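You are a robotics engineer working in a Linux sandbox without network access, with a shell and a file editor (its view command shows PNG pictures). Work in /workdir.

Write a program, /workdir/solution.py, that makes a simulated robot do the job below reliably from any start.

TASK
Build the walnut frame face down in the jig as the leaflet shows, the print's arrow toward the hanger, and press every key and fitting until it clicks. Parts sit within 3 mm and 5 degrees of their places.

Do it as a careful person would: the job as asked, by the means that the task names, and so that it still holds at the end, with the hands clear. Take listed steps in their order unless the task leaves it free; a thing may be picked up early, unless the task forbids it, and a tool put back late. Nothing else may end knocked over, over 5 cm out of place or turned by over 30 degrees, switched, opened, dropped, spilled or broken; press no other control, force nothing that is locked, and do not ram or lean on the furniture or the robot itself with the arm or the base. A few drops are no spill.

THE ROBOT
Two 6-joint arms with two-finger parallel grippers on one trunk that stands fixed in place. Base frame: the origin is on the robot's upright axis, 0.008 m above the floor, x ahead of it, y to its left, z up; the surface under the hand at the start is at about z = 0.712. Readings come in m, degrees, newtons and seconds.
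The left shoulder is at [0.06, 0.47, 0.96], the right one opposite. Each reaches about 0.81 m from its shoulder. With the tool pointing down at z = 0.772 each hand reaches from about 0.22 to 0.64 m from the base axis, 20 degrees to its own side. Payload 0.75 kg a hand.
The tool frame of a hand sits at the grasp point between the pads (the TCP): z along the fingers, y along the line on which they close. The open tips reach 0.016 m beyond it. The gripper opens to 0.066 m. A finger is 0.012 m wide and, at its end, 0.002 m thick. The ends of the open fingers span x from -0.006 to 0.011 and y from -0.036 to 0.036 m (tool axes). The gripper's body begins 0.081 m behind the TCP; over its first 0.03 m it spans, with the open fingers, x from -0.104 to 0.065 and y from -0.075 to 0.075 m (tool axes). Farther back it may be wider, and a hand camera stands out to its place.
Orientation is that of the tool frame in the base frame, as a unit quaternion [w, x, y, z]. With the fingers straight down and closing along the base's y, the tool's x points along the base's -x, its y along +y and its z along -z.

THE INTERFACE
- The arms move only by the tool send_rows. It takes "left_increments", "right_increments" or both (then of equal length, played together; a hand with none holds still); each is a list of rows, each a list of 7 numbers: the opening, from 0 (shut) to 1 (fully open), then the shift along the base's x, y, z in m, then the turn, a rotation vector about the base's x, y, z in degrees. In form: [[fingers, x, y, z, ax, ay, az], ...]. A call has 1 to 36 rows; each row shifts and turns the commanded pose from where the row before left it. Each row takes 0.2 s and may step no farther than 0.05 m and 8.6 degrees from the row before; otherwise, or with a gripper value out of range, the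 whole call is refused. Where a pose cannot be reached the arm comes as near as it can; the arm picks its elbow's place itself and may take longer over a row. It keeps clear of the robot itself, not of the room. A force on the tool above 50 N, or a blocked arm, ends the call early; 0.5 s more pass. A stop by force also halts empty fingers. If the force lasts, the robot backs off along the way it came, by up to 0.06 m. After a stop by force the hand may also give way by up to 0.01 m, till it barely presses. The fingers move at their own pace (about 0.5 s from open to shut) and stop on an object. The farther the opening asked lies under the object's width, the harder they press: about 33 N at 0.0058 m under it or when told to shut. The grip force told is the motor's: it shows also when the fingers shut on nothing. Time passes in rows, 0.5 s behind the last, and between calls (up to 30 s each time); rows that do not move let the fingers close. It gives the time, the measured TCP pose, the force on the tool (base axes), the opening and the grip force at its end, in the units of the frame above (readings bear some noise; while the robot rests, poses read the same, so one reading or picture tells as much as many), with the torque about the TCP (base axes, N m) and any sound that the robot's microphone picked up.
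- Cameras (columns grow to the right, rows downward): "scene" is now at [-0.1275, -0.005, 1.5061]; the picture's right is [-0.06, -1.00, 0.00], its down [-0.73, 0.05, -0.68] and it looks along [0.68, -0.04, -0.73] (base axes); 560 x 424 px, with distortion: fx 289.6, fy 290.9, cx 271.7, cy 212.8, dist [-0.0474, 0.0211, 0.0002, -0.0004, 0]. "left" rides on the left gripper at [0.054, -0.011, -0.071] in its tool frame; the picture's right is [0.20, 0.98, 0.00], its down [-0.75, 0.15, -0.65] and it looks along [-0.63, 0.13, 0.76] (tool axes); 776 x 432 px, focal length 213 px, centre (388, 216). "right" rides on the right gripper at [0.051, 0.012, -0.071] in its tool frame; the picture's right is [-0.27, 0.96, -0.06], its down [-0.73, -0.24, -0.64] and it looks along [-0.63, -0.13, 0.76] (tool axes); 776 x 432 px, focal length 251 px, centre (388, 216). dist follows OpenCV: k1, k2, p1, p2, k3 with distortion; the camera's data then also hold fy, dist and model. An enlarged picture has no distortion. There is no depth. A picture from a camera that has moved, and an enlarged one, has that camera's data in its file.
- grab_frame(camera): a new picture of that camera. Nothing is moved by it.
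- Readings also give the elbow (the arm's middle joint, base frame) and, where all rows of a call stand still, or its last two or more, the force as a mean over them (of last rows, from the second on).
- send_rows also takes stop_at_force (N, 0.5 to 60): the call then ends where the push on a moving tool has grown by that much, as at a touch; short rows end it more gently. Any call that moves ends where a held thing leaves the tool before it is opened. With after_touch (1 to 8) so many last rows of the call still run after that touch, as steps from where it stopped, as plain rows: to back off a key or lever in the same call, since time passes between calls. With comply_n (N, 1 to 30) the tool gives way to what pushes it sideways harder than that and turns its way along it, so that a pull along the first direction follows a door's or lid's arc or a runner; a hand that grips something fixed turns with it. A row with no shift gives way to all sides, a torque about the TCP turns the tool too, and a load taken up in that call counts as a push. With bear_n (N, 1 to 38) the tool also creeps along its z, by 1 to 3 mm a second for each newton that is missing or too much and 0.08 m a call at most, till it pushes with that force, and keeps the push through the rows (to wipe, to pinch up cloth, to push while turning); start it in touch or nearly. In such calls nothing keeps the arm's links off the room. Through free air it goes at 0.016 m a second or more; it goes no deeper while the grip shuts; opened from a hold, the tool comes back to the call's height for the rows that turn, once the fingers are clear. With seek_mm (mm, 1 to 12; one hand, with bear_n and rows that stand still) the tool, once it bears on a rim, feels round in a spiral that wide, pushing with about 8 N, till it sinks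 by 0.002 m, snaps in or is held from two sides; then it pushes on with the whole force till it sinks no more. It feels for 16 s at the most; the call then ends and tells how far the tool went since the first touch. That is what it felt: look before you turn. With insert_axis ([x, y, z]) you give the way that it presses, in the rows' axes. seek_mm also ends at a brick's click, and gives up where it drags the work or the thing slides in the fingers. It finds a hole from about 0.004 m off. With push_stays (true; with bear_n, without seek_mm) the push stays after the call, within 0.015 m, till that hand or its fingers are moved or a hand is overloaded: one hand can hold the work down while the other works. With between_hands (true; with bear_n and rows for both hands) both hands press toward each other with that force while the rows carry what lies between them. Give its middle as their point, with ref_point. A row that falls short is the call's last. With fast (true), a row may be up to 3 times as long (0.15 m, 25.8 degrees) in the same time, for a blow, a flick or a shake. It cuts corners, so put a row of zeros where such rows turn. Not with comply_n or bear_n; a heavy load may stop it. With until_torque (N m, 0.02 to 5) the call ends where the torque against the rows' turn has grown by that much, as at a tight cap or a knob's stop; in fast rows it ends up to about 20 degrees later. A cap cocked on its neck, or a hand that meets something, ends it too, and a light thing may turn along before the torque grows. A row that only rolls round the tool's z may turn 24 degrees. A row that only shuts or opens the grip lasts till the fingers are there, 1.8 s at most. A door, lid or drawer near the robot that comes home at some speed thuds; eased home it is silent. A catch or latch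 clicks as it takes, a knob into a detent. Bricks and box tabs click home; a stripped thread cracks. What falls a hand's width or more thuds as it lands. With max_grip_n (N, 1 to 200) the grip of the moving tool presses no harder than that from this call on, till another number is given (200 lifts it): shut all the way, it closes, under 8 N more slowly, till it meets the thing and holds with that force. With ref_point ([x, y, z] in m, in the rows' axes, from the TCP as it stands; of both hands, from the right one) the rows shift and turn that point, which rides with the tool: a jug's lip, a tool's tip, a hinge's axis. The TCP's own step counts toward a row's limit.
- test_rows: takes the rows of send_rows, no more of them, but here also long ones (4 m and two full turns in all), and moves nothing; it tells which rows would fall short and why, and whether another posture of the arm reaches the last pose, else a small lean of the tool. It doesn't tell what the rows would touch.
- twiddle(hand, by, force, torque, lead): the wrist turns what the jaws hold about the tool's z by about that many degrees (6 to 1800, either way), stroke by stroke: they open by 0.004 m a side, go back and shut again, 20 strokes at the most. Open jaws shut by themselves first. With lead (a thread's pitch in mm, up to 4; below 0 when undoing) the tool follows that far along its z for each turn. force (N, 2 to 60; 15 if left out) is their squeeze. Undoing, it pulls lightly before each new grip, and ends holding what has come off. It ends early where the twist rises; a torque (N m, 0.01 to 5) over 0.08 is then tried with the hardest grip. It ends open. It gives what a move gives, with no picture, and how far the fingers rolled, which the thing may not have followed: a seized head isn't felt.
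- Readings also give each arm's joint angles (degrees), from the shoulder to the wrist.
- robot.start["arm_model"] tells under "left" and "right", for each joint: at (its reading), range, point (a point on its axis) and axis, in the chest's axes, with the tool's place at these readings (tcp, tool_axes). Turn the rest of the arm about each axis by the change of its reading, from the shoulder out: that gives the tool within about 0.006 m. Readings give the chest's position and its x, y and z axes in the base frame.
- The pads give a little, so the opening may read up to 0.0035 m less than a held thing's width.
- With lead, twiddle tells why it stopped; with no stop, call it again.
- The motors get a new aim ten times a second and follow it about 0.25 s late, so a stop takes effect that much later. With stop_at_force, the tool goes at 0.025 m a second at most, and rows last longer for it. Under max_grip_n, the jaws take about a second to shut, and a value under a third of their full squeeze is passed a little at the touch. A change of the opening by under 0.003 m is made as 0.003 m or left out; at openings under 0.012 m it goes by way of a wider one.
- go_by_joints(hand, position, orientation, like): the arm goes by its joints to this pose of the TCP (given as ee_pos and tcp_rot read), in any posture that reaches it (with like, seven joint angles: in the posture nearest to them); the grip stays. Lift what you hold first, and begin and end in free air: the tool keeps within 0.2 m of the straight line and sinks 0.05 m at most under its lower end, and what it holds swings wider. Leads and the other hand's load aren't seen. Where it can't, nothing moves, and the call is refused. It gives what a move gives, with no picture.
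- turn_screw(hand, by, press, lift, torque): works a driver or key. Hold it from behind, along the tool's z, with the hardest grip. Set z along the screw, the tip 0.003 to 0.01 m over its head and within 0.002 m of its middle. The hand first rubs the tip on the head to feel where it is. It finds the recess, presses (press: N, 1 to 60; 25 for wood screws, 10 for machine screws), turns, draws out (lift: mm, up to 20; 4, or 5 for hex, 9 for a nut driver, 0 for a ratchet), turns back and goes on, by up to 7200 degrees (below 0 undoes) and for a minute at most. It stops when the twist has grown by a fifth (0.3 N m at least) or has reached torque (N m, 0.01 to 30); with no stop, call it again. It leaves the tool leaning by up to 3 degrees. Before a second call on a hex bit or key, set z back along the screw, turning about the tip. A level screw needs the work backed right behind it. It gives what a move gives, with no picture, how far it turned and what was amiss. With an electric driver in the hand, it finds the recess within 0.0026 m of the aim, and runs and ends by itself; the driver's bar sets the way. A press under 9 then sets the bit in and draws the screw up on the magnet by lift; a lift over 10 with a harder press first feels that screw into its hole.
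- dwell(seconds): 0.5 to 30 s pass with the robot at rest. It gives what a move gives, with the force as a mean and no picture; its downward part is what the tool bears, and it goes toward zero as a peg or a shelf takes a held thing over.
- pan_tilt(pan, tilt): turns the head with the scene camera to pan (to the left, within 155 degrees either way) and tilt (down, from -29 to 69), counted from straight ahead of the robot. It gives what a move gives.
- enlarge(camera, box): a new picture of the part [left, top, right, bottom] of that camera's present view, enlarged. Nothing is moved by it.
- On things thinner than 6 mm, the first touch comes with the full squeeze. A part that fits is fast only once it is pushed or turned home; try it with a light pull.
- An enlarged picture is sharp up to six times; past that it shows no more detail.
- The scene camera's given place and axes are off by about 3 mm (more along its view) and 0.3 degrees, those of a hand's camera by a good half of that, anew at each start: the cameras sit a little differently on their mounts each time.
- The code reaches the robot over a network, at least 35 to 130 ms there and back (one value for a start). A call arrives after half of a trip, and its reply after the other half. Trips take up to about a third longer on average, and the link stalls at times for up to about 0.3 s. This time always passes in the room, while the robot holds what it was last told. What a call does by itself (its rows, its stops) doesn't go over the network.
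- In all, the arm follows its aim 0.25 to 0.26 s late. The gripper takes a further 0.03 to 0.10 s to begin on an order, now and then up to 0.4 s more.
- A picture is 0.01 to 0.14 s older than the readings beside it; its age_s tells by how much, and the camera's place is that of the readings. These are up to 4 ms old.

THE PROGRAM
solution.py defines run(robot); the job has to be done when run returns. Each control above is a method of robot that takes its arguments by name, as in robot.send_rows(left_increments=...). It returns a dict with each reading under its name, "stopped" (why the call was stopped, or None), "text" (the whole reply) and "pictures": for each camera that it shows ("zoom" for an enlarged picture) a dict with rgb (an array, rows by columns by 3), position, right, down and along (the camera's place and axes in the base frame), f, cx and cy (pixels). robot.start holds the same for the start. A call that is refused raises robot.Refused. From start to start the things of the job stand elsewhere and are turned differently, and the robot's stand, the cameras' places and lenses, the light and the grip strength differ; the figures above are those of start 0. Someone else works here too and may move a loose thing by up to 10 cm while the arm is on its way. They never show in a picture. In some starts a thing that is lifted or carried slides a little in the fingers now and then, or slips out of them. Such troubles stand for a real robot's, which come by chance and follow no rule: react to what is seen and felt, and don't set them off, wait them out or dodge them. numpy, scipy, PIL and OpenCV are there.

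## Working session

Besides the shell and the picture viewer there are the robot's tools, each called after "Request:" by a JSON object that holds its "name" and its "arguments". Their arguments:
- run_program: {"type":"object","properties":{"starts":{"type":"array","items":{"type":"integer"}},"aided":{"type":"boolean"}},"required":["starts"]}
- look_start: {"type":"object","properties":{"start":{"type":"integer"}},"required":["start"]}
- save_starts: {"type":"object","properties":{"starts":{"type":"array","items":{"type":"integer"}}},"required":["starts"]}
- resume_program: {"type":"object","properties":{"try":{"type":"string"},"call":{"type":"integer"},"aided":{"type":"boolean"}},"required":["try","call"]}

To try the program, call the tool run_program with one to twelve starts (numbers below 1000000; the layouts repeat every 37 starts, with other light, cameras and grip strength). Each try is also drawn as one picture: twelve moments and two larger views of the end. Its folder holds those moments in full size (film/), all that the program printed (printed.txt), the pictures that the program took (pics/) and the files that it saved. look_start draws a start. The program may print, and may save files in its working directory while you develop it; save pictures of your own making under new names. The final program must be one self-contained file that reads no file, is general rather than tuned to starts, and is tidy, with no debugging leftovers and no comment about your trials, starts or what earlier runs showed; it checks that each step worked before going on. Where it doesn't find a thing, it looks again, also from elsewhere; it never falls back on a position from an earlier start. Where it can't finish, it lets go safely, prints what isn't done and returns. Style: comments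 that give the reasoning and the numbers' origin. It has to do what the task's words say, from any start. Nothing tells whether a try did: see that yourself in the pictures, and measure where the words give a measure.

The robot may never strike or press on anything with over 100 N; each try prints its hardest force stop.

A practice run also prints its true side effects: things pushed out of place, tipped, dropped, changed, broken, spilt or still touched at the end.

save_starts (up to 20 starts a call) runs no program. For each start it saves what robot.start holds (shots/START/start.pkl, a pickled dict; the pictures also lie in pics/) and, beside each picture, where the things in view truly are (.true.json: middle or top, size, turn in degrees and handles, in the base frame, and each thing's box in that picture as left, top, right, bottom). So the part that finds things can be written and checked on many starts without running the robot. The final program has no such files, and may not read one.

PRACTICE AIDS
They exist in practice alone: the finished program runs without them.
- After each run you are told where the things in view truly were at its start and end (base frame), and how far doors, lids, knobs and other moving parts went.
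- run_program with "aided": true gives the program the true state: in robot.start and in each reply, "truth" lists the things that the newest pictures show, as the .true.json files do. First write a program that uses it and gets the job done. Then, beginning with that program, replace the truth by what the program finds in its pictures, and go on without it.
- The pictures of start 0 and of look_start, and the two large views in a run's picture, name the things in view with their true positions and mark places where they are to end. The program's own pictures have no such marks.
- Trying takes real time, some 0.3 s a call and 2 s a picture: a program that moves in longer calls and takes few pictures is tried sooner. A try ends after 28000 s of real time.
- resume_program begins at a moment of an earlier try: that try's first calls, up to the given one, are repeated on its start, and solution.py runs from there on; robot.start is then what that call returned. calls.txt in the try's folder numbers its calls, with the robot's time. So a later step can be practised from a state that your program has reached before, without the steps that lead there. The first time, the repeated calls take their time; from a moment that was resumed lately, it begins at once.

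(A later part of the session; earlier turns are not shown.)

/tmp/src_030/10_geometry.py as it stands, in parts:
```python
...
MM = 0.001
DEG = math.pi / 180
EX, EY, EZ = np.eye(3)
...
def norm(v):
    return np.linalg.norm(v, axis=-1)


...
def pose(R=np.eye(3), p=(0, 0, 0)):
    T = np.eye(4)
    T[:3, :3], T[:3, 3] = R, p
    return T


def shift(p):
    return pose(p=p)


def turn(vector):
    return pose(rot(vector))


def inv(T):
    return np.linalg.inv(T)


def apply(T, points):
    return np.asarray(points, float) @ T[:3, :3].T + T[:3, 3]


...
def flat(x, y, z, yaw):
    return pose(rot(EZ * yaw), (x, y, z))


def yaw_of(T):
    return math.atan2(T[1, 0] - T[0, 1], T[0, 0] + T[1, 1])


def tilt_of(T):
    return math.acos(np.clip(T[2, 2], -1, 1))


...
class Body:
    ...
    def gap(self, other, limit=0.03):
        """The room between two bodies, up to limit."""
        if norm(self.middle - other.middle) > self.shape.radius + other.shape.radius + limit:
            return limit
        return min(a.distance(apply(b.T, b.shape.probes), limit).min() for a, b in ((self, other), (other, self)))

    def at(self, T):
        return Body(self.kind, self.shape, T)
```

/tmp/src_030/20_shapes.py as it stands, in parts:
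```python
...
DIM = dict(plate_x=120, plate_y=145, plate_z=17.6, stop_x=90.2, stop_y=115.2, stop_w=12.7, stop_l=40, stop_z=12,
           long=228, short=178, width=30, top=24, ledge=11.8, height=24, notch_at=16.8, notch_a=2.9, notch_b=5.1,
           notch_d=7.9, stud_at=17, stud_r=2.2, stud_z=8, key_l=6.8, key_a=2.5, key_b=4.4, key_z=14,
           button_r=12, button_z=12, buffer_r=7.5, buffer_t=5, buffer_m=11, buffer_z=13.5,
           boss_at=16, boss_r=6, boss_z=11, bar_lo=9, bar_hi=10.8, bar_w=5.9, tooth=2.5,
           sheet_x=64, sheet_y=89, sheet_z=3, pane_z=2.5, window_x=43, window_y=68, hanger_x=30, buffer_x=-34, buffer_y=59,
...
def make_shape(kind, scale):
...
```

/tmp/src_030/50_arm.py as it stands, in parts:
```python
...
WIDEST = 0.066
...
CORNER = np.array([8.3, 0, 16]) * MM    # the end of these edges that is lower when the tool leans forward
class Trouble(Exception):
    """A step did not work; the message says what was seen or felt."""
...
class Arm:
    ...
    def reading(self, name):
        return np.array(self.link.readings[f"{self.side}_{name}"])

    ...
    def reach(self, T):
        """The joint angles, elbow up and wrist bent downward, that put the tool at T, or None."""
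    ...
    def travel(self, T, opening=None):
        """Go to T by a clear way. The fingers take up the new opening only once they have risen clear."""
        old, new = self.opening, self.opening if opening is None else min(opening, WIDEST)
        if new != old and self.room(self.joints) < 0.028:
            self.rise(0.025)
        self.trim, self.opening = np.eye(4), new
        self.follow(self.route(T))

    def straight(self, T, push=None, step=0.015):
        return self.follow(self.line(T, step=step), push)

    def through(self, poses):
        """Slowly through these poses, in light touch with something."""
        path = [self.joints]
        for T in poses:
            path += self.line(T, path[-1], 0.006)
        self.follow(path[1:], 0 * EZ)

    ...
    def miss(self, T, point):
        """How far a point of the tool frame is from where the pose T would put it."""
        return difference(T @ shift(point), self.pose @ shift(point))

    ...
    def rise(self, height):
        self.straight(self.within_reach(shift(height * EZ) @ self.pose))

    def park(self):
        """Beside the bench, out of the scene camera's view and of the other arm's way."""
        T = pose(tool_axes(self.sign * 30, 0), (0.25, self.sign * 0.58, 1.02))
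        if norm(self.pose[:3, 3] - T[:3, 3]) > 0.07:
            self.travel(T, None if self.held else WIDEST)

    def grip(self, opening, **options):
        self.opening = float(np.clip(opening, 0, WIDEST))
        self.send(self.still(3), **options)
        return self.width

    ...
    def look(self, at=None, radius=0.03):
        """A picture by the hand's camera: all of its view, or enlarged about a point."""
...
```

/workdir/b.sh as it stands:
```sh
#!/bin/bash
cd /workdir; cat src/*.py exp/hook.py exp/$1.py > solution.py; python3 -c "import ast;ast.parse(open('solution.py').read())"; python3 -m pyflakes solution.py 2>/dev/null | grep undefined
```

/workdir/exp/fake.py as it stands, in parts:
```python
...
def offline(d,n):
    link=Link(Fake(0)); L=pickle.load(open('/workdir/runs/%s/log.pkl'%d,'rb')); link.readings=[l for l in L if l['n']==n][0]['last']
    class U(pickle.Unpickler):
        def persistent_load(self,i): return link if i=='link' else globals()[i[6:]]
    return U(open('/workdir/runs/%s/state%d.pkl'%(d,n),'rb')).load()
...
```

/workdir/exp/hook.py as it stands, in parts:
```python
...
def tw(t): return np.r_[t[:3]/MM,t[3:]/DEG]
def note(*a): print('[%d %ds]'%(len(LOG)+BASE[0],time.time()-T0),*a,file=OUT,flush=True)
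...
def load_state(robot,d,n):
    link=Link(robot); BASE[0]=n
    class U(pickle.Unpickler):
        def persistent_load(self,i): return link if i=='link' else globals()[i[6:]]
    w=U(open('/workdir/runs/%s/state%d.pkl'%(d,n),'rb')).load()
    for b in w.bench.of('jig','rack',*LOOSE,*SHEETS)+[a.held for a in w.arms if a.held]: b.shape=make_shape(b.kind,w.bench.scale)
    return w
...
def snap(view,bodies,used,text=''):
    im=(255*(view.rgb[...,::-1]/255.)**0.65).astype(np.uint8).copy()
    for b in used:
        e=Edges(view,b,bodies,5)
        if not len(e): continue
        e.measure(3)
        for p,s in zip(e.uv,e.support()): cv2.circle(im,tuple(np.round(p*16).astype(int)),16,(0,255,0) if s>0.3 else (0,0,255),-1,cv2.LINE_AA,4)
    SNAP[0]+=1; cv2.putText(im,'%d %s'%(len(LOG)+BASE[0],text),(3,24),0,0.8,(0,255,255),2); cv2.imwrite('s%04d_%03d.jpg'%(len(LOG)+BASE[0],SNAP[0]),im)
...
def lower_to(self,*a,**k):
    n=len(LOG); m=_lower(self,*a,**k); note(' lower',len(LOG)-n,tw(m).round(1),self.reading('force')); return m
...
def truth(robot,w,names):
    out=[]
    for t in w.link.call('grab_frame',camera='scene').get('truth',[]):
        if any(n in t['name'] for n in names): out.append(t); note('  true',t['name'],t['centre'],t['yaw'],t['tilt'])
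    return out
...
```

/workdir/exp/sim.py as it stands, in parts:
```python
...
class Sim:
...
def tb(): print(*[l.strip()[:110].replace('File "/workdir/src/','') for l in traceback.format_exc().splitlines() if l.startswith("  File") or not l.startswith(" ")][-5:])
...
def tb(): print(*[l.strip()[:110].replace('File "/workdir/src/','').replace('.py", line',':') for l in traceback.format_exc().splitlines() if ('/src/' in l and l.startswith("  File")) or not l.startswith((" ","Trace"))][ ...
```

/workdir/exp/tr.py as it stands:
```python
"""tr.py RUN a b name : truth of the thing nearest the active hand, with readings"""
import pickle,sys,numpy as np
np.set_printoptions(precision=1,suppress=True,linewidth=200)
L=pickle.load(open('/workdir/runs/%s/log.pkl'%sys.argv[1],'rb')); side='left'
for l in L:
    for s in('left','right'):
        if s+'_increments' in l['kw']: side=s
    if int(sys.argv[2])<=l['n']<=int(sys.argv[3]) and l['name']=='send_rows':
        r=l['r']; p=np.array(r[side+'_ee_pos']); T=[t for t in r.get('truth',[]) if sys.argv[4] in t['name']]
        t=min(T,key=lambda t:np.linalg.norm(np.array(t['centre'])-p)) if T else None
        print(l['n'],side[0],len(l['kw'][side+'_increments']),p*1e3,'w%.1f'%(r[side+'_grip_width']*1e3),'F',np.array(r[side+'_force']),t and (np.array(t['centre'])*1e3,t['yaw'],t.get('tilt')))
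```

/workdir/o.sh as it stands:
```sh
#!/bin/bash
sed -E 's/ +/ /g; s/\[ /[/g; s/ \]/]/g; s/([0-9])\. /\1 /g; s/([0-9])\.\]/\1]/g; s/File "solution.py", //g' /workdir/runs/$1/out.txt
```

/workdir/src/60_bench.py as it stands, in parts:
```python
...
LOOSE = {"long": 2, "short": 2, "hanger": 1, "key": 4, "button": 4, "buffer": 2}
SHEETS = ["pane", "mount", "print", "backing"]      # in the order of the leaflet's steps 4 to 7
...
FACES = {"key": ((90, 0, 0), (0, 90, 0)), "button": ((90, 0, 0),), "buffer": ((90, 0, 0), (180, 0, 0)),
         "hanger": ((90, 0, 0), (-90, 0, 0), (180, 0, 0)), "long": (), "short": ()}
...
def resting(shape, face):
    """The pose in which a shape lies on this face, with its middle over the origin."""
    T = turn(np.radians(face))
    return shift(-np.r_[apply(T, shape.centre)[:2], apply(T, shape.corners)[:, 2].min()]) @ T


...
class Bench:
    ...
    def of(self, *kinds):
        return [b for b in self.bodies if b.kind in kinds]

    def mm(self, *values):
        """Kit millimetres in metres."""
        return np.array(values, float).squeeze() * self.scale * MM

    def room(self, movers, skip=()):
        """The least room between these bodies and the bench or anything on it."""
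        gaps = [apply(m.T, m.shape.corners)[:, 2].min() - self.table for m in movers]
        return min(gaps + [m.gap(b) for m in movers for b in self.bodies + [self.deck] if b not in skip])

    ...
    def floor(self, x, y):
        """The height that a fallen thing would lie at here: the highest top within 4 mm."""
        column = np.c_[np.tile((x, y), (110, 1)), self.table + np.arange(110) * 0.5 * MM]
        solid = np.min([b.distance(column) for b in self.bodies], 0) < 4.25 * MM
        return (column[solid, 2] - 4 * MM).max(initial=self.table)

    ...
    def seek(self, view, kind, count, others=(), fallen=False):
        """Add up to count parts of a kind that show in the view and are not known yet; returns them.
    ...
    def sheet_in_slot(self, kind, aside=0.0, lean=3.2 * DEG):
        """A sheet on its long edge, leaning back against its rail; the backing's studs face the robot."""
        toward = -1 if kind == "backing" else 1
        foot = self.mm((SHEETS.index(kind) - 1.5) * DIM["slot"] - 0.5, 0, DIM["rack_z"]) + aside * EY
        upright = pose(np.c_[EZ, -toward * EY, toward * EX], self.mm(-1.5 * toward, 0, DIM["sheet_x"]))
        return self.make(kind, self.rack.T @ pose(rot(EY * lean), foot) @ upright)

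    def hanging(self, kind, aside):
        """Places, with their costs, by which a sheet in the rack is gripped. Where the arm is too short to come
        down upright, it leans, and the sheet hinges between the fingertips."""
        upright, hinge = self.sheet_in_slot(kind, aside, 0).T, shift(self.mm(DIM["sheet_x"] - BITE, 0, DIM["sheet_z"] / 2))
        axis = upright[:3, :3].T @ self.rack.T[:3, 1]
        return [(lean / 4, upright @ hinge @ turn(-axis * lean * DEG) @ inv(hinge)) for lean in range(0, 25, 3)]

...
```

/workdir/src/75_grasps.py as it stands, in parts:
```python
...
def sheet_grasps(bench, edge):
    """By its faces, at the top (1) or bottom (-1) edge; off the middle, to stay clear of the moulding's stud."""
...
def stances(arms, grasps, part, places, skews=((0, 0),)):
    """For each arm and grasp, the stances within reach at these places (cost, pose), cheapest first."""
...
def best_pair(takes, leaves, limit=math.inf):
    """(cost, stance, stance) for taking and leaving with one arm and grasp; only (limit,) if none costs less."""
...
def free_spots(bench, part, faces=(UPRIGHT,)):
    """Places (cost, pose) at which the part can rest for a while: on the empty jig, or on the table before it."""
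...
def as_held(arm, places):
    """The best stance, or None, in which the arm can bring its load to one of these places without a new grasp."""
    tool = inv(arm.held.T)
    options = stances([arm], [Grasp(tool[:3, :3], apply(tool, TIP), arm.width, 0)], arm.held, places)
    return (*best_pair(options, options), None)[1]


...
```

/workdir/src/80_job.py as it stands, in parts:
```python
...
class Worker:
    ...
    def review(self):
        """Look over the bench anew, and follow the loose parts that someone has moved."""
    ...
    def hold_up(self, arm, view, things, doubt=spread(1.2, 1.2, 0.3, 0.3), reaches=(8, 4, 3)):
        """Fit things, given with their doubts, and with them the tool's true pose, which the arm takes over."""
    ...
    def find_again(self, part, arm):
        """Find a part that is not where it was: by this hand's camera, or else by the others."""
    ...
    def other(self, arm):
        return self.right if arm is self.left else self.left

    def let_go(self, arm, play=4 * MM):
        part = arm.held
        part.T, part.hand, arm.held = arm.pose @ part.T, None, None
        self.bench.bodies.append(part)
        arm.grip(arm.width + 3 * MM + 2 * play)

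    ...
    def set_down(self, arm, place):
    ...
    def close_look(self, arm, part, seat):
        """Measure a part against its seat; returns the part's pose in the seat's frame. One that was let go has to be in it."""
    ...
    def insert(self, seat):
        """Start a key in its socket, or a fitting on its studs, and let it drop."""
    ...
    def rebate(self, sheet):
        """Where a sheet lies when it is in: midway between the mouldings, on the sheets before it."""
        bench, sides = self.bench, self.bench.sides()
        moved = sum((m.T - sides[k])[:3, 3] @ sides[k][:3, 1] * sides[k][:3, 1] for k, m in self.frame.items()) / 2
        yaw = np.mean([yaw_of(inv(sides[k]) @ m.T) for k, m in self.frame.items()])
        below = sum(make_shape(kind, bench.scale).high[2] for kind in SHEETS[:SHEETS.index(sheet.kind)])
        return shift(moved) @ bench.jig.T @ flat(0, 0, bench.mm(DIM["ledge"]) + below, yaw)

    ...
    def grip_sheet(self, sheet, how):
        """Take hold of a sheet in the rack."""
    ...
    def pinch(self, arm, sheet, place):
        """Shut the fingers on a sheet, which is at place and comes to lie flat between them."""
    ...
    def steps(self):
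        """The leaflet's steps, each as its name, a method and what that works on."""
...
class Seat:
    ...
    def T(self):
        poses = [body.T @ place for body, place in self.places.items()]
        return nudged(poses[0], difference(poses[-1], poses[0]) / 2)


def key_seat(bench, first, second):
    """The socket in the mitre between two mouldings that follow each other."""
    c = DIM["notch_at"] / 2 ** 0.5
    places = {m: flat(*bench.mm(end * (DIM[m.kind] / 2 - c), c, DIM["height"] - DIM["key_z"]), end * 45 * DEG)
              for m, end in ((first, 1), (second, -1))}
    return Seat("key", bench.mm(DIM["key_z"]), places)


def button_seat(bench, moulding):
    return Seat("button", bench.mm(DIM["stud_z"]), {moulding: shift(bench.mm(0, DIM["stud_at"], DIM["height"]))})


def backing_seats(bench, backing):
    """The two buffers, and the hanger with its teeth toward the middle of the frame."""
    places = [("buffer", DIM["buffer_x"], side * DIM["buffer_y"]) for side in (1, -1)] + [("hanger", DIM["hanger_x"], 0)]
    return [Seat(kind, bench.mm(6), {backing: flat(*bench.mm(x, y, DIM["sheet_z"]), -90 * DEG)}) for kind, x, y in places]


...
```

```bash
cd /workdir && ./rep <<'EOF'
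@@@ 50
    """Passes calls to the robot and keeps the newest readings."""

    def __init__(self, robot):
        self.robot, self.readings, self.clicks = robot, robot.start, 0
===
    """Passes calls to the robot; keeps the newest readings, and the seats that were in work when a click was heard."""

    def __init__(self, robot):
        self.robot, self.readings, self.seat, self.clicked = robot, robot.start, None, []
@@@ 50
        self.clicks += any(word in str(reply.get("heard")) for word in ("snap", "click"))
===
        if any(word in str(reply.get("heard")) for word in ("snap", "click")):
            self.clicked.append(self.seat)
@@@ 80
    def close_views(self, arm, part, seat):
        return [arm.look(), arm.look(apply(seat.T, EZ * (seat.depth + 5 * MM)), part.shape.radius + 0.015)]

===
@@@ 80
        match = self.hold_up(arm, self.close_views(arm, part, seat), {
===
        views = [arm.look(), arm.look(apply(seat.T, EZ * (seat.depth + 5 * MM)), part.shape.radius + 0.015)]
        match = self.hold_up(arm, views, {
@@@ 80
        clicks = self.link.clicks
        self.close_look(arm, part, seat)
===
        self.link.seat = seat
        self.close_look(arm, part, seat)
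@@@ 80
                arm.straight(shift(OFFSET) @ goal, -0.5 * EZ, 0.003)
===
                arm.straight(goal, -0.5 * EZ, 0.003)
@@@ 80
OFFSET = np.zeros(3)


===
@@@ 80
arm.reading("force"), self.link.clicks)
            if there
===
arm.reading("force"))
            if there
@@@ 80
        seat.part, seat.clicked = part, self.link.clicks > clicks
===
        seat.part = part
@@@ 80
yaw_of(started)))), self.link.clicks)
===
yaw_of(started)))))
@@@ 80
        part, top = seat.part, seat.part.shape.high * EZ
===
        if seat.part not in self.mounted:
            self.insert(seat)
        self.link.seat, part, top = seat, seat.part, seat.part.shape.high * EZ
@@@ 80
        clicks = self.link.clicks
        for force in (3, 10, 17, 24, 30, 36):
...
                break
===
        # A fit takes up to 32 N. The reading has the joints' friction in it too, and the robot stops at 50.
        for force in (3, 10, 17, 23, 27, 31, 35):
            arm.straight(T if force == 3 else shift(-2 * MM * EZ) @ arm.pose, -force * EZ)
            note("  PRESS", force, tw(arm.miss(T, CORNER)), arm.reading("force"))
            if (seat in self.link.clicked and force > 3) or arm.reading("force")[2] > 43:
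                break
@@@ 80
        if not seat.clicked:
===
        if seat not in self.link.clicked:
@@@ 80
        arm.lower_to(bench.rack.T @ inv(before) @ how.T)
===
        # The slot lets the top edge move 6 mm either way before the sheet jams; a leaning pinch draws it toward the robot.
        arm.lower_to(bench.rack.T @ shift(2 * MM * EX) @ inv(before) @ how.T)
@@@ 80
        arm.through([shift(bench.rack.T[:3, 0] * 4 * MM) @ plan[2].T
===
        arm.through([shift(bench.rack.T[:3, 0] * 3 * MM) @ plan[2].T
@@@ 80
    def fetch_sheet(self, sheet, place):
...
        return second[2]
===
    def plan_sheet(self, sheet, place):
        """The stances on a sheet's way. It is laid by the edge that will be the near one, but comes from the rack by
        its top edge. So the print and the backing, whose top goes to the far side, are passed to the other hand."""
        bench, tops = self.bench, sheet_grasps(self.bench, 1)
        takes = stances(self.arms, tops, sheet, bench.hanging(sheet.kind, (inv(bench.rack.T) @ sheet.T)[1, 3]))
        takes = {key: [s for s in options if s.arm.reach(shift(1.5 * LIFT[-1]) @ s.T) is not None] for key, options in takes.items()}

        def laying(arms, grasps, place):
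            """The wrist needs room to roll on as the sheet is let down, which it has with the camera on the arm's side."""
            return {key: [s for s in options if s.T[1, 0] * s.arm.sign > 0] for key, options in stances(arms, grasps, sheet, [(0, place)]).items()}

        if sheet.kind in ("pane", "mount"):
            plan = best_pair(takes, laying(self.arms, tops, place @ turn(EZ * math.pi)))
            if plan[1:]:
                return plan[1:]
        bottoms, plans = sheet_grasps(bench, -1), []
        leaves = laying([self.left], bottoms, place)
        for x, roll in itertools.product((0.36, 0.42), range(0, 360, 45)):
            meeting = [(0, flat(x, 0, bench.table + 0.19, -90 * DEG) @ turn(EX * roll * DEG))]
            if abs(meeting[0][1][:3, 2] @ self.eye[:3, 2]) > 0.5:
                first = best_pair({k: s for k, s in takes.items() if k[0] is self.right}, stances([self.right], tops, sheet, meeting))
                plans.append((first, best_pair(stances([self.left], bottoms, sheet, meeting), leaves)))
        first, second = min(plans, key=lambda plan: plan[0][0] + plan[1][0])
        if not (first[1:] and second[1:]):
            raise Trouble(f"no way was found to bring the {sheet.kind} to the frame")
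        return first[1:] + second[1:]

    def fetch_sheet(self, sheet, place):
        """Get the sheet into the hand that will lay it, from wherever an earlier try has left it; returns the stance to lay it."""
        if not sheet.hand:
            self.sheet_way = self.plan_sheet(sheet, place)
            note("plan", *[(s.grasp.label, round(s.cost, 1), round(tilt_of(s.T) / DEG)) for s in self.sheet_way])
            arm = self.sheet_way[0].arm
            self.grip_sheet(sheet, self.sheet_way[0])
            arm.through([shift(step) @ arm.pose for step in LIFT])
            note("  lifted", arm.reading("force"))
        if sheet.hand != self.sheet_way[-1].arm.side:
            giving, taking = self.sheet_way[1:3]
            self.left.park()
            self.right.travel(giving.T)
            self.left.travel(taking.T @ shift(-0.05 * EZ), 0.04)
            self.watch(self.right)
            there = self.right.pose @ sheet.T
            self.left.straight(there @ taking.grasp.T)
            self.left.lower_to(there @ taking.grasp.T)
            self.pinch(self.left, sheet, there)
            self.right.held = None
            self.right.grip(0.04)
            self.right.straight(self.right.pose @ shift(-0.06 * EZ))
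        self.other(self.sheet_way[-1].arm).park()
        return self.sheet_way[-1]
@@@ 80
        arm.straight(shift(-MM * EZ) @ T, -2 * EZ, 0.006)
        self.hold_up(
===
        for height in (5 * MM, -MM):        # in two steps, so as not to lean on a sheet that lies high
            if arm.miss(T, CORNER)[2] > -7.5 * MM or height > 0:
                arm.straight(shift(height * EZ) @ T, -2 * EZ, 0.006)
        self.hold_up(
@@@ 80
        """A sheet that has caught on the rim stands 3 mm proud or more at one of two opposite corners."""
===
        """A sheet that has caught on the rim stands nearly as high as that at one of two opposite corners.
        It is then rubbed round with a fingertip, until it drops in. A touch is good to about 1 mm."""
@@@ 80
            if proud < 1.8 * MM:
===
            if proud < MM + 0.35 * self.rim(sheet):
@@@ 80
        rim = (self.frame[0].T[2, 3] + bench.mm(DIM["height"]) - self.rebate(sheet)[2, 3]) / MM
===
        rim = self.rim(sheet) / MM
@@@ 80
    def watch(self, arm):
===
    def rim(self, sheet):
        """How far the mouldings' tops stand above the sheet's bed."""
        return self.frame[0].T[2, 3] + self.bench.mm(DIM["height"]) - self.rebate(sheet)[2, 3]

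    def watch(self, arm):
@@@ 80
    def attempt(self, method, thing):
...
                arm.grip(max(arm.opening, arm.width + 0.01))
                arm.rise(0.03)
===
    def attempt(self, method, *things):
        """Try a step up to six times, and put things in order between the tries."""
        for number in range(6):
            try:
                if number:
                    self.recover()
                return method(*things)
            except Trouble as trouble:
                note("TROUBLE", trouble)
                last = trouble
        raise last

    def recover(self):
        """Free the hands, find what was lost, and look whether anything else has moved."""
        for arm in self.arms:
            self.free_hand(arm)
        if self.astray:
            (part, arm), self.astray = self.astray, None
            self.find_again(part, arm)
        if self.eye is not None:
            self.review()

    def free_hand(self, arm):
        part = arm.held
        lost = part and arm.grip(0) < 0.6 * MM
        if lost:
            note("LOST", part.kind, arm.pose[:3, 3] / MM); snap(arm.look(), [], []); truth(None, self, [{"long": "long m", "short": "short m"}.get(part.kind, part.kind)])
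        if part and part.kind in SHEETS:
            slot = self.bench.sheet_in_slot(part.kind, (inv(self.bench.rack.T) @ arm.pose @ part.T)[1, 3]).T
            away = norm((arm.pose @ part.T - slot)[:3, 3])
            if lost or away < 0.012:        # else the next try goes on with it
                self.let_go(arm, 0.012)
                part.T = slot
        elif lost:
            self.let_go(arm, WIDEST)
            self.bench.bodies.remove(part)
            self.astray = part, arm
        elif part:
            arm.rise(0.03)
            spots = [(cost + drop, shift(drop * MM * EZ) @ T) for cost, T in free_spots(self.bench, part) for drop in (0, 3, 6)]
            how = as_held(arm, spots)
            self.other(arm).park()
            self.set_down(arm, how.place if how else self.source)
        if arm.room(arm.joints) < 0.02:
            arm.rise(0.03)
@@@ 80
        self.chosen = self.source = None    # the part in work, and where it was last taken from
===
        self.chosen = self.source = None    # the part in work, and where it was last taken from
        self.astray = None      # a part that was lost, and the arm that lost it
        self.sheet_way = ()     # the stances planned for the sheet in work
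        self.eye = None         # the true pose of the head's camera
@@@ 80
# How a part may have moved between
===
# The way out of a slot, leaning back a little, since a rising hand lags toward the robot.
LIFT = np.array([(2.5, 0, 4), (3, 0, 12), (4, 0, 26)]) * MM
# How a part may have moved between
@@@ exp/hook.py
w.link.clicks)
===
len(w.link.clicked))
EOF
cat exp/f32.py | head -60; sed -n '/    def prepare/,/    def review/p' src/80_job.py; cat src/70_calibration.py
```

```text
"""dry run of the whole job from real surveyed states"""
from sim import *
def state_of(k):
    for run in ('028','027','026'):
        d='%s_start%d'%(run,k); F=glob.glob('/workdir/runs/%s/state*.pkl'%d)
        if F: return d,min(int(os.path.basename(f)[5:-4]) for f in F)
def load(k):
    st=state_of(k)
    if st: w=offline(*st); w.chosen=None
    else:
        v,B=pickle.load(open('/tmp/f14.pkl','rb'))[k]; w=fake_worker(k,B); ref=offline('020_start3',281); w.lens,w.eye=ref.lens,ref.eye
    for b in w.bench.of('jig','rack',*LOOSE,*SHEETS): b.shape=make_shape(b.kind,w.bench.scale)
    w.bench.deck=Bench().deck
    for a,b in vars(Worker(Fake(0))).items():
        if not hasattr(w,a): setattr(w,a,b)
    return w
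if __name__=='__main__':
  for k in [int(a) for a in sys.argv[1:]]:
    w=load(k); S=Sim(w); t=time.time(); takes=[0]
    _t=Worker.take
    def take(self,p,h):
        takes[0]+=1; S.next_width=h.grasp.width-MM
        if h.cost+h.cramp>9: print(k,' hard',p.kind,(p.middle[:2]*1e3).round(),h.grasp.label,'span+%.0f'%((h.span-h.grasp.width)/MM),'cost %.0f cramp %d'%(h.cost,h.cramp))
        try: return _t(self,p,h)
        finally: S.next_width=None
    w.take=take.__get__(w)
    def search(kind): raise KeyError('hidden '+kind)
    w.search=search; _s=w.slide_sheet; w.slide_sheet=lambda s,a:(s.kind=='pane' and print(k,' slide',round(a/MM)),_s(s,a))
    for name,m,thing in w.steps():
        try: m(thing)
        except Exception as e:
            if isinstance(e,KeyError) or (isinstance(e,AttributeError) and 'part' in str(e)): continue
            print(k,name,getattr(thing,'T',np.eye(4))[:2,3],w.chosen and (w.chosen.middle[:2]*1e3).round(),end=' '); tb()
            for a in w.arms:
                if a.held: a.held=None
            if w.chosen in w.bench.bodies and w.chosen not in w.mounted: w.bench.bodies.remove(w.chosen)
            if 'moulding' in name: break
    print(k,'calls',S.n,'rows',S.rows,'takes',takes[0],'%.0fs'%(time.time()-t),flush=True)
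    def prepare(self):
        self.link.call("pan_tilt", pan=0, tilt=52)
        self.lens = self.link.picture("scene")
        view = self.overview()
        self.bench.survey(view)
        Calibration(self.bench, self.arms).run()
        fit([view], self.bench.bodies, self.bench.of("jig", "rack", "long", "short"), [([view], spread(15, 15, 0.3, 0.3))], (25, 10, 3))
        self.eye = view.T
        self.review()
        # Parts that the head can't see are looked for now, so that nothing is set down on them.
        for kind, count in LOOSE.items():
            while len(self.bench.of(kind)) < count and self.search(kind):
                pass

    def review(self):


# ---------------------------------------------------------------------------------------------
# Calibration. The motors' readings are off by degrees, so each arm first looks at the jig from
# several postures; the errors that explain these pictures are then built into its chain.
# ---------------------------------------------------------------------------------------------

# Short of the jig's middle and above it (m); the tool's lean, roll and sway (degrees); the opening (m).
# The first ones keep well away, since the hand may still be 5 cm from where it is read.
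POSTURES = [(0.06, 0.2, 5, 0, 0, 0.066), (0.1, 0.18, 10, -60, 0, 0.05), (0.22, 0.1, 5, 100, 0, 0.066),
            (0.03, 0.08, 20, 75, 20, 0.025), (-0.02, 0.09, 30, 150, 0, 0.04), (0.08, 0.06, 5, 0, 0, 0.03),
            (0.03, 0.08, 20, -75, -20, 0.025), (0, 0.1, 25, -140, 0, 0.05), (0.2, 0.07, 0, -100, 0, 0.066)]
# How far each error of Chain.bent is expected to go.
LEEWAY = np.r_[np.radians([3, 1, 1, 4, 4, 4]), [12 * MM] * 3, [0.5 * DEG] * 3, [0.7 * MM] * 2, [0.5 * MM] * 3, [0.25 * DEG] * 3]


class Sighting:
    """One picture of the jig, and the tool's pose that it gives."""

    def __init__(self, arm):
        self.arm, self.q, self.view, self.fingers = arm, arm.joints, arm.look(), arm.riders()[0]

    def match(self, search=False):
        bench, view = self.arm.bench, self.view
        view.T, view.mount = self.arm.chain.tool(self.q), self.arm.mount
        bodies = bench.bodies + [self.fingers]
        if search:
            aim_camera(view, bodies, [bench.jig] + bench.of("long", "short"), 60, (-7, -3.5, 0, 3.5, 7), (0.92, 1, 1.08))
        free = spread(15, 15, 4, 4)
        share, count = fit([view], bodies, [bench.jig], [([view], free)], (12, 8, 5, 3) if search else (8, 4, 3))[bench.jig]
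        self.good = share > 0.68 and count > 100
        # On top of the picture's own doubt, the gears' backlash leaves 0.6 mm and 0.15 degrees.
        doubt = free @ np.linalg.inv(fit.information) @ free + spread(0.6, 0.6, 0.15, 0.15) ** 2
        self.weight = np.linalg.cholesky(np.linalg.inv(doubt)).T
        return self.good

    def scaled(self, factor):
        return shift((factor - 1) * (self.view.camera[:3, 3] - self.arm.bench.jig.T[:3, 3])) @ self.view.T


class Calibration:
    def __init__(self, bench, arms):
        self.bench, self.arms, self.sightings = bench, arms, []
        self.first_scale, self.errors = bench.scale, np.zeros((2, 20))

    def run(self):
        for arm in self.arms:
            for posture in POSTURES:
                self.sight(arm, *posture)
            arm.park()
            self.seat_camera(arm)
        for _ in range(2):
            for sighting in self.sightings:
                sighting.match()
            self.solve()
        for arm in self.arms:
            if sum(s.good for s in self.sightings if s.arm is arm) < 5:
                raise Trouble(f"the {arm.side} camera did not show the jig often enough")

    def sight(self, arm, short, height, lean, roll, sway, opening):
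        middle = self.bench.jig.T[:3, 3]
        out = unit((middle - arm.shoulder) * (1, 1, 0))
        short = min(short, (middle - arm.shoulder) @ out - 0.3)
        T = arm.within_reach(pose(tool_axes(math.atan2(out[1], out[0]) / DEG, lean, roll, sway), middle - short * out + height * EZ))
        while arm.room(arm.reach(T)) < 0.028:
            T = arm.within_reach(shift(0.02 * EZ) @ T)
        trusted = sum(s.good for s in self.sightings if s.arm is arm)
        if trusted < 2 and height < 0.15:
            T = arm.within_reach(shift(0.12 * EZ) @ T)
        arm.travel(T, opening)
        sighting = Sighting(arm)
        self.sightings.append(sighting)
        if (trusted > 2 and sighting.match()) or sighting.match(search=True):
            self.solve()

    def seat_camera(self, arm):
        """The fingers show where the camera truly sits on the hand."""
        offsets = []
        for s in self.sightings:
            if s.arm is arm:
                probe = Body("fingers", s.fingers.shape, np.eye(4), arm.side)
                if fit([s.view], [probe], [probe], [([probe], spread(2, 2))], (12, 6, 3))[probe][0] > 0.5:
                    offsets.append(probe.T[:3, 3])
        if not offsets:
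            raise Trouble(f"the {arm.side} camera did not show the fingers")
        arm.mount = shift(-np.median(offsets, 0)) @ arm.mount

    def solve(self):
        """Both arms' errors and the kit's scale, which the arms' known lengths give."""
        good = [s for s in self.sightings if s.good]

        def misfit(x):
            chains = {arm: arm.nominal.bent(e * LEEWAY) for arm, e in zip(self.arms, x[1:].reshape(2, 20))}
            factor = (1 + 0.015 * x[0]) * self.first_scale / self.bench.scale
            misses = np.array([s.weight @ difference(s.scaled(factor), chains[s.arm].tool(s.q)) for s in good])
            return np.r_[(misses / (1 + (norm(misses)[:, None] / 5) ** 2) ** 0.25).ravel(), x]     # wild ones count less

        x = least_squares(misfit, np.r_[(self.bench.scale / self.first_scale - 1) / 0.015, self.errors.ravel()],
                          diff_step=None, ftol=1e-4, max_nfev=15).x
        factor = (1 + 0.015 * x[0]) * self.first_scale / self.bench.scale
        for s in self.sightings:
            s.view.T = s.scaled(factor)
        self.bench.rescale(factor)
        self.errors = x[1:].reshape(2, 20)
        for arm, errors in zip(self.arms, self.errors):
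            arm.chain = arm.nominal.bent(errors * LEEWAY)
```

```bash
cd /workdir && ./rep <<'EOF'
@@@ exp/hook.py
def whole(w,first=0):
    for i,(name,m,thing) in enumerate(w.steps()):
===
def whole(w,first=0,last=99):
    for a,b in vars(Worker.__new__(Worker)).items(): pass
    for a in('astray','chosen','source'): setattr(w,a,getattr(w,a,None))
    for i,(name,m,thing) in enumerate(w.steps()):
        if i>last: return
        if i<first:
            if isinstance(thing,Seat): thing.part=min([b for b in w.mounted if b.kind==thing.kind],key=lambda b:norm(b.middle-thing.T[:3,3]))
            continue
EOF
cat > exp/f42.py <<'EOF'
"""planner on tipped parts"""
from f32 import *
k=int(sys.argv[1]); rng=np.random.default_rng(k)
for kind,face in [(a,f) for a in('key','key','buffer','hanger','button') for f in FACES[a]]:
    w=offline('030_start4',333); w.astray=None
    S=Sim(w); B=w.bench
    for b in B.of('jig','rack',*LOOSE,*SHEETS): b.shape=make_shape(b.kind,B.scale)
    part=B.of(kind)[0]
    if kind=='key': w.mounted.remove(part); seat=min((key_seat(B,w.frame[i],w.frame[(i+1)%4]) for i in range(4)),key=lambda s:norm(s.T[:3,3]-part.middle))
    else:
        for s in B.of(*SHEETS): s.T=w.rebate(s); w.mounted.append(s)
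        seat=button_seat(B,w.frame[1]) if kind=='button' else [s for s in backing_seats(B,B.of('backing')[0]) if s.kind==kind][0]
    B.bodies.remove(part)
    while 1:
        x,y=apply(B.jig.T,(rng.uniform(-.2,.1),rng.uniform(-.25,.3),0))[:2]
        part.T=flat(x,y,B.floor(x,y),rng.uniform(0,6.28))@resting(part.shape,face)
        if min(part.at(shift(EZ*2*MM)@part.T).gap(b) for b in B.bodies)>MM: break
    B.bodies.append(part); w.chosen=part; t=time.time(); out=[]
    _t=Worker.take
    def take(self,p,h):
        S.next_width=h.grasp.width-MM; out.append((round(tilt_of(p.T)/DEG),h.grasp.label,round(h.cost+h.cramp)))
        try: return _t(self,p,h)
        finally: S.next_width=None
    w.take=take.__get__(w); at=(apply(inv(B.jig.T),part.middle)*1e3).round()
    try: w.insert(seat)
    except Exception: tb()
    print(kind,face,at,out,'%.0fs'%(time.time()-t),flush=True)
EOF
(OMP_NUM_THREADS=1 timeout 550 python3 exp/f42.py 0 > /tmp/a0.txt 2>&1 &  OMP_NUM_THREADS=1 timeout 550 python3 exp/f42.py 1 > /tmp/a1.txt 2>&1; wait); cut -c1-250 /tmp/a0.txt /tmp/a1.txt
```

```text
key (90, 0, 0) [  -9. -102.   28.] [(90, (90, -45, -1.5), 8), (0, (0, 27, 0, 8.5), 2)] 13s
key (0, 90, 0) [-195.  197.  -11.] [(90, (0, -40, 0, 8.5), 6), (0, (0, 27, 0, 8.5), 2)] 8s
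key (90, 0, 0) [ 81. 199. -13.] [(90, (90, -45, -1.5), 4), (0, (0, 27, 0, 8.5), 2)] 8s
80_job: 327, in insert 80_job: 240, in fetch 80_job: 232, in plan_leg dev.Trouble: no hand can bring the key to its place
key (0, 90, 0) [  57. -232.   -1.] [] 71s
buffer (90, 0, 0) [-147.  225.  -10.] [(90, (0, -40, 0, 5), 5)] 2s
buffer (180, 0, 0) [-110.  -18.    7.] [(180, (0, 135, 1), 1), (90, (0, -40, 0, 5), 2)] 10s
hanger (90, 0, 0) [-163.  119.  -11.] [(90, (90, -60, 1), 1), (90, (90, -45, 1), 2), (0, (0, -27, 0, 5), 1)] 41s
hanger (-90, 0, 0) [-15. -39.  29.] [(90, (90, 120, 1), 1), (90, (270, -40, 0, 5), 4)] 15s
hanger (180, 0, 0) [  7. -36.  29.] [(180, (90, 135, -1.5), 7), (90, (90, 46, 0, 5), 6)] 30s
button (90, 0, 0) [16. 39. 35.] [(90, (0, -120, 1), 1), (90, (0, -40, 0, 5), 2)] 5s
key (90, 0, 0) [-46. 273. -13.] [(90, (90, 45, -1.5), 12), (0, (0, 27, 0, 8.5), 2)] 28s
key (0, 90, 0) [ 85. -78.  30.] [(90, (0, -34, 0, 8.5), 3), (0, (0, 27, 0, 8.5), 2)] 7s
80_job: 327, in insert 80_job: 240, in fetch 80_job: 232, in plan_leg dev.Trouble: no hand can bring the key to its place
key (90, 0, 0) [ 48. -25.   5.] [] 37s
key (0, 90, 0) [-192.  164.  -11.] [(90, (0, -34, 0, 8.5), 8), (0, (0, 27, 0, 8.5), 2)] 43s
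buffer (90, 0, 0) [-101.  184.  -10.] [(90, (0, -40, 0, 5), 5)] 2s
buffer (180, 0, 0) [ -64. -176.  -11.] [(180, (0, -135, 1), 1), (90, (0, -40, 0, 5), 2)] 9s
hanger (90, 0, 0) [-139. -106.    1.] [(90, (90, -45, 1), 1), (0, (0, -27, 0, 5), 1)] 17s
hanger (-90, 0, 0) [-116.   17.    6.] [(90, (90, 105, 1), 15), (90, (270, -40, 0, 5), 4)] 16s
hanger (180, 0, 0) [-117. -162.  -12.] [(180, (90, -180, 1), 1), (180, (90, 135, 1), 8), (90, (90, 46, 0, 5), 6)] 50s
button (90, 0, 0) [ -45. -186.   -6.] [(90, (0, -120, 1), 1), (90, (0, -40, 0, 5), 2)] 7s
```

```bash
cd /workdir && cat > exp/e17.py <<'EOF'
def go(robot):
    w=load_state(robot,'030_start20',335); whole(w,8,13)
EOF
./b.sh e17
grep -n "^335\|^ *335" runs/030_start20/calls.txt
```

```text
335:335 579.3 s enlarge
```

Request:
{"name": "resume_program", "arguments": {"try": "030_start20", "call": 335, "aided": true}}

```text
start 20: the program ran to its end; ended at 865 s after 195 calls; force stops 0; side effects: none; picture: runs/031_start20/film.png
truly, at the start (base frame, m): long moulding middle [0.466, 0.27, 0.733], turned 5.0 degrees; short moulding middle [0.463, 0.15, 0.733], turned -173.0 degrees; long moulding middle [0.433, 0.202, 0.733], turned 5.0 degrees; short moulding middle [0.409, 0.362, 0.733], turned -139.0 degrees; acrylic pane middle [0.373, -0.353, 0.788], turned -96.0 degrees; window mount middle [0.413, -0.357, 0.788], turned -96.0 degrees; red pickup print middle [0.452, -0.362, 0.788], turned -96.0 degrees; studded backing board middle [0.488, -0.365, 0.788], turned -96.0 degrees; dovetail key middle [0.249, -0.383, 0.724], turned -17.0 degrees; retaining button middle [0.233, -0.341, 0.723], turned -9.0 degrees; dovetail key middle [0.225, 0.071, 0.724], turned 140.0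 degrees; retaining button middle [0.246, -0.471, 0.723], turned -31.0 degrees; dovetail key middle [0.345, -0.371, 0.724], turned 41.0 degrees; dovetail key middle [0.303, -0.202, 0.724], turned -153.0 degrees; retaining button middle [0.317, -0.306, 0.723], turned 100.0 degrees; sawtooth hanger middle [0.258, -0.021, 0.723], turned -28.0 degrees
truly, at the end (base frame, m): long moulding middle [0.478, -0.062, 0.751], turned 84.0 degrees; short moulding middle [0.415, 0.043, 0.751], turned 174.0 degrees; long moulding middle [0.333, -0.047, 0.751], turned -96.0 degrees; short moulding middle [0.395, -0.152, 0.751], turned -6.0 degrees; acrylic pane middle [0.392, -0.053, 0.758], turned -96.0 degrees; window mount middle [0.413, -0.357, 0.788], turned -96.0 degrees; red pickup print middle [0.452, -0.362, 0.788], turned -96.0 degrees; studded backing board middle [0.488, -0.365, 0.788], turned -96.0 degrees; dovetail key middle [0.471, -0.163, 0.752], turned 175.0 degrees; retaining button middle [0.233, -0.341, 0.723], turned -9.0 degrees; dovetail key middle [0.34, 0.053, 0.752], turned 173.0 degrees; retaining button middle [0.246, -0.471, 0.723], turned -31.0 degrees; retaining button middle [0.317, -0.306, 0.723], turned 100.0 degrees; sawtooth hanger middle [0.258, -0.021, 0.723], turned -28.0 degrees; wall buffer middle [0.265, 0.352, 0.724], turned -159.0 degrees; wall buffer middle [0.248, -0.293, 0.724], turned -75.0 degrees
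<run_path>.Trouble: the fingers closed to 0.0 mm on the pane
```

```bash
cd /workdir && ./o.sh 031_start20 | grep -vE " look | lower |PRESS|saved" | cut -c1-200 | head -70
```

```text
[335 382s] STEP 8 pressing the keys
[343 391s] >> None snap
[347 394s] HOME [-0.57 0.52 1.61] 1.0702345955860364
[347 394s] STEP 9 pressing the keys
[350 397s] TROUBLE the key did not stay in its seat
[355 402s] AGAIN [(array([319.5 , -151.02, 765.68]), 87.59491740708155)]
[364 420s] take key right (90, -40, 0, 8.5) [320 -151 766]
[370 438s] AGAIN [(array([319.52, -149.78, 765.81]), 75.74163841894044)]
[370 438s] NOT THERE 0.1
[370 446s] take key right (90, 30, -1.5) [320 -150 766]
[376 462s] width 12.5 of 13.4 33.7
[378 472s] hold 0.91 0 [-0.68 -0.44 0.98 -0.31 -2.83 0.11]
[380 474s] take key right (0, 0, 0, 8.5) [265 -254 727]
[386 480s] width 7.4 of 8.7 32.5
[388 486s] hold 0.94 0 [-0.11 -0.43 -0.28 -0.42 0.98 0.14]
[397 493s] IN 0 [-0.32 0.36 0.58 0.36 1.31 -0.29] [-3.1 -5 7.1]
[401 495s] DROPPED [-0.08 0.12 0.85 -0.41 -0.38 -0.13]
[409 503s] >> None snap
[413 506s] HOME [-0.18 -0.32 1.23] 1.3058574191255639
[413 506s] STEP 10 pressing the keys
[422 518s] >> None snap
[426 521s] HOME [0.14 0.04 0.48] 1.2239787365888826
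[426 521s] STEP 11 pressing the keys
[433 527s] >> None snap
[437 530s] HOME [0.3 -0.35 1.43] 1.3195860568038795
[437 530s] STEP 12 laying the pane
[437 530s] plan ((-1, 0, 25), np.float64(0.0), 180) ((-1, 0, 25), np.float64(24.6), 120)
[444 539s] pinch 1.2999999999999998 32.7
[445 541s] lifted [-0.2 0.7 -4.8]
[448 549s] watch (np.float64(0.9849624060150376), 133) [0.29 0.23 0.15 0.1 0.32 -0.23]
[452 555s] edge [0.08 0.47 2.13 0.17 0.01 0] [0 -2.4 2.1]
[453 555s] watch (np.float64(1.0), 163) [0.14 -1.2 0.89 1.6 -0.16 -0.01]
[455 559s] down [0.38 0.22 -1.28 0.28 0.06 0.02] [-2.1 -3.1 1.5]
[457 564s] TROUBLE the right arm was stopped: out of reach
[468 574s] plan ((-1, 0, 25), np.float64(0.0), 180) ((-1, 0, 25), np.float64(24.6), 120)
[472 580s] pinch 0.0 25.9
[472 580s] TROUBLE the fingers closed to 0.0 mm on the pane
[481 589s] plan ((-1, 0, 25), np.float64(0.0), 180) ((-1, 0, 25), np.float64(24.6), 120)
[487 597s] pinch 0.0 26.2
[487 597s] TROUBLE the fingers closed to 0.0 mm on the pane
[496 608s] plan ((-1, 0, 25), np.float64(0.0), 180) ((-1, 0, 25), np.float64(24.6), 120)
[500 614s] pinch 0.0 25.6
[500 614s] TROUBLE the fingers closed to 0.0 mm on the pane
[509 623s] plan ((-1, 0, 25), np.float64(0.0), 180) ((-1, 0, 25), np.float64(24.6), 120)
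[515 631s] pinch 0.0 25.6
[515 631s] TROUBLE the fingers closed to 0.0 mm on the pane
[524 639s] plan ((-1, 0, 25), np.float64(0.0), 180) ((-1, 0, 25), np.float64(24.6), 120)
[530 646s] pinch 0.0 25.4
[530 646s] TROUBLE the fingers closed to 0.0 mm on the pane
[530 646s] line 2041, in lay_sheet line 2017, in fetch_sheet line 1956, in grip_sheet line 1978, in pinch <run_path>.Trouble: the fingers closed to 0.0 mm on the pane
```

```bash
cd /workdir && ./o.sh 030_start13 | sed -n '/STEP 12/,/STEP 14/p' | grep -v look | cut -c1-150; python3 exp/tr.py 030_start13 341 362 pane | cut -c1-130| sed -E 's/ +/ /g; s/array//';  ./o.sh 030_start5 | sed -n '/STEP 12/,/STEP 14/p' | grep -v look | cut -c1-150; python3 exp/tr.py 030_start5 315 340 pane | cut -c1-130| sed -E 's/ +/ /g; s/array//'; python3 exp/tr.py 030_start5 350 350 pane;  python3 exp/tr.py 030_start13 376 378 pane
```

```text
[333 452s] STEP 12 laying the pane
[333 452s] plan 0.9291656385814685 (-1, 15, 25)
[338 460s] lower 1 [-0.3 -0.8 0.7 -0.1 0.2 0.1] [1.9 0.9 2.1]
[339 461s] pinch 1.5 20.1
[343 470s] watch (np.float64(0.9836065573770492), 122) [-1.63 0.27 -0.05 -0.11 0.25 -0.02]
[345 471s] lower 2 [0.7 0.7 0.8 0.5 -0 -0] [-2.5 -7.7 2]
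[346 475s] edge [0.05 -1.78 3.34 0.26 0.01 -0.19] [-1.8 -7.1 2.7]
[347 475s] watch (np.float64(0.9516129032258065), 124) [0.47 -1.34 0.21 1.59 -0.01 0.05]
[349 483s] down [-0.6 -0.92 0.33 0.7 0.52 -0.23] [-4.5 -5.2 10.2]
[354 490s] lower 2 [-0.5 -0.4 -0.9 1 0.5 -0.2] [-1.2 -6.3 2.1]
[356 494s] pushed [8.13 -5.39 -0.99 -0.18 0.01 -0.52] [-7.3 -7 4.2]
[358 497s] state saved 358
[358 497s] STEP 13 bedding the pane
[364 507s] feel 42 62 [-2.59 -0.52 -10.72 0.23 0.9 0.51] [-3.5 4.3 22.7]
[367 512s] feel -46 -40 [-2.02 2.22 -11.02 0.83 0.51 -0.08] [-5.4 6.4 16.5]
[370 518s] feel -10 0 [0.84 -0.61 -0.14 0.03 -0.1 0.02] [-1.3 1.4 7.2]
[374 527s] feel 42 62 [1.47 -0.65 -0.23 -0.04 -0.33 0.22] [-5.8 3.7 10]
[377 532s] feel -46 -40 [1.53 -2.72 -0.17 -0.28 -0.23 0.02] [-10.8 10 12.6]
[377 532s] state saved 377
[377 532s] STEP 14 laying the mount
341 r 30 [406.1 81. 850.5] w1.6 F [-0.1 0.3 1.1] (([463., 98., 814.]), -91.0, 150)
344 r 2 [403.8 79.3 834.5] w1.6 F [-3.2 -6.3 1.2] (([461., 95., 798.]), -91.0, 150)
345 r 2 [404.7 80.8 837.7] w1.6 F [-2.5 -7.7 2. ] (([462., 97., 801.]), -91.0, 150)
346 r 9 [405.3 82.9 818.7] w1.6 F [-1.8 -7.1 2.7] (([463., 99., 784.]), -91.0, 152)
348 r 3 [405. 82.4 817.5] w26.7 F [-0.7 -2. -0.3] (([460., 99., 778.]), -91.0, 158)
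349 r 9 [401.9 82.1 791.7] w25.1 F [-4.5 -5.2 10.2] (([456., 99., 766.]), -92.0, 169)
351 r 10 [363.9 82.8 785.4] w26.8 F [ 3.9 7.8 -2.6] (([444., 98., 767.]), -92.0, 170)
352 r 3 [363.2 83.2 786.5] w0.0 F [ 2.5 7.5 -2.8] (([440., 98., 769.]), -90.0, 171)
353 r 3 [368.2 82.5 782.8] w0.0 F [-2.7 -7.2 2.7] (([440., 98., 769.]), -90.0, 171)
354 r 2 [370.1 82.5 786. ] w0.0 F [-1.2 -6.3 2.1] (([442., 99., 769.]), -89.0, 171)
356 r 7 [392.5 86.2 782.9] w0.0 F [-7.3 -7. 4.2] (([464., 101., 767.]), -91.0, 170)
358 r 7 [382.8 82.7 797.5] w0.0 F [ 2.8 7. -4.2] (([464., 101., 767.]), -91.0, 171)
359 r 3 [383.2 81.9 818.8] w0.0 F [ 2.8 6.4 -2.8] (([464., 101., 767.]), -91.0, 171)
360 r 36 [ 243. -580.1 1038.6] w66.0 F [0.2 0.2 3.6] (([464., 101., 767.]), -91.0, 171)
361 r 2 [ 244.5 -580.9 1028.2] w66.0 F [0.6 0.2 2.5] (([464., 101., 767.]), -91.0, 171)
362 l 27 [514.2 155.6 795. ] w0.0 F [0.4 0.6 1.7] (([464., 101., 767.]), -91.0, 171)
[307 412s] STEP 12 laying the pane
[307 412s] plan 0.7128539648079814 (-1, 0, 25)
[312 420s] lower 1 [-0.1 -0.5 -0 0.1 -0.1 0.1] [1.1 1 2.8]
[313 422s] pinch 1.4 32.2
[317 430s] watch (np.float64(0.991304347826087), 115) [3.32 -0 4.09 0.13 2.56 -0.13]
[319 432s] lower 2 [0.1 -0.1 -0.6 0.1 0.2 0.2] [-2.6 -6.7 1.1]
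[320 435s] edge [0.33 -0.7 1.72 -0.05 0.23 -0.36] [-2.1 -3.5 1.9]
[321 436s] watch (np.float64(0.991869918699187), 123) [0.25 -0.84 1.37 1.06 0.11 -0.12]
[323 441s] down [0.79 0.54 -0.19 0.24 -0.02 -0.27] [-1.8 -3.5 4.3]
[328 447s] lower 2 [-0.1 -0.1 -0.9 -0.1 0.2 -0.3] [-2.5 -3.9 1.2]
[330 450s] pushed [6.67 -1.52 -0.28 -0.01 0.03 -0.39] [-9.4 -10.2 5.6]
[332 455s] state saved 332
[332 455s] STEP 13 bedding the pane
[337 465s] feel 42 62 [-0.88 0.72 -2.51 -0 0.19 -0.24] [-0.2 0.8 6.3]
[340 470s] feel -46 -40 [-1.37 0.83 -9.86 0.31 0.87 -0.21] [-3.7 5.9 19.8]
[343 476s] feel -10 0 [0.62 -0.14 -1.03 -0.27 0.03 0.11] [-3.4 5.5 5.6]
[347 485s] feel 42 62 [1.94 -0.14 -1.69 -0.68 -0.39 -0.04] [-6.9 5.5 7.4]
[350 490s] feel -46 -40 [-0.35 -0.21 -0.78 -0.14 -0.02 -0.04] [-1 1.3 7.9]
[350 490s] state saved 350
[350 490s] STEP 14 laying the mount
315 r 24 [433.6 31.5 834. ] w1.4 F [-2.7 -5.5 1.8] (([487., 58., 804.]), -92.0, 150)
318 r 3 [430.7 31.1 823.8] w1.4 F [ 1.7 7.5 -3. ] (([483., 61., 794.]), -89.0, 150)
319 r 3 [431.2 31.3 827.3] w1.4 F [-2.6 -6.7 1.1] (([484., 61., 798.]), -89.0, 150)
320 r 9 [431.4 30.5 808.6] w1.4 F [-2.1 -3.5 1.9] (([485., 61., 780.]), -89.0, 151)
322 r 3 [431.3 30.4 808.4] w26.2 F [-1.4 -3.1 1.5] (([482., 61., 774.]), -89.0, 157)
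323 r 9 [427.9 31.6 780.5] w26.0 F [-1.8 -3.5 4.3] (([479., 61., 761.]), -88.0, 171)
325 r 10 [389.4 31.6 773.7] w26.2 F [ 3.2 6.4 -2.2] (([480., 61., 761.]), -88.0, 171)
326 r 3 [389.4 31.8 774.1] w0.0 F [ 3.2 4.8 -2.2] (([480., 61., 761.]), -88.0, 171)
327 r 3 [395.9 30.7 773.6] w0.0 F [-3.6 -6.3 2.3] (([480., 61., 761.]), -88.0, 171)
328 r 2 [397.4 31.3 774.2] w0.0 F [-2.5 -3.9 1.2] (([480., 61., 761.]), -88.0, 171)
330 r 7 [421.6 33.4 770.7] w0.0 F [ -9.4 -10.2 5.6] (([486., 61., 760.]), -89.0, 171)
332 r 7 [409.4 31.6 786.5] w0.0 F [ 4.2 6.2 -3.8] (([485., 60., 757.]), -89.0, 174)
333 r 3 [408.4 31.3 808.6] w0.0 F [ 4.3 7.6 -3.4] (([485., 60., 757.]), -89.0, 174)
334 r 36 [ 246.5 -576.1 1024.8] w65.8 F [-0.7 0.1 2.6] (([485., 60., 757.]), -89.0, 174)
335 l 29 [532.3 116.1 788.8] w0.0 F [-2.8 2. 2. ] (([485., 60., 757.]), -89.0, 174)
336 l 5 [532.4 113. 770.5] w0.0 F [-0.2 0.8 6.3] (([486., 60., 757.]), -89.0, 174)
338 l 11 [450.5 15.9 792.3] w0.0 F [-1.6 1. 1.6] (([486., 60., 757.]), -89.0, 174)
339 l 6 [451.6 15.6 778.3] w0.0 F [-3.7 5.9 19.8] (([487., 60., 757.]), -89.0, 175)
376 l 6 [430.   65.6 772.4] w0.0 F [-10.8  10.   12.6] (array([470.,  96., 756.]), -91.0, 180)
378 l 4 [428.4  67.4 792.6] w0.0 F [-0.6  0.6 -2.4] (array([470.,  97., 756.]), -91.0, 180)
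```

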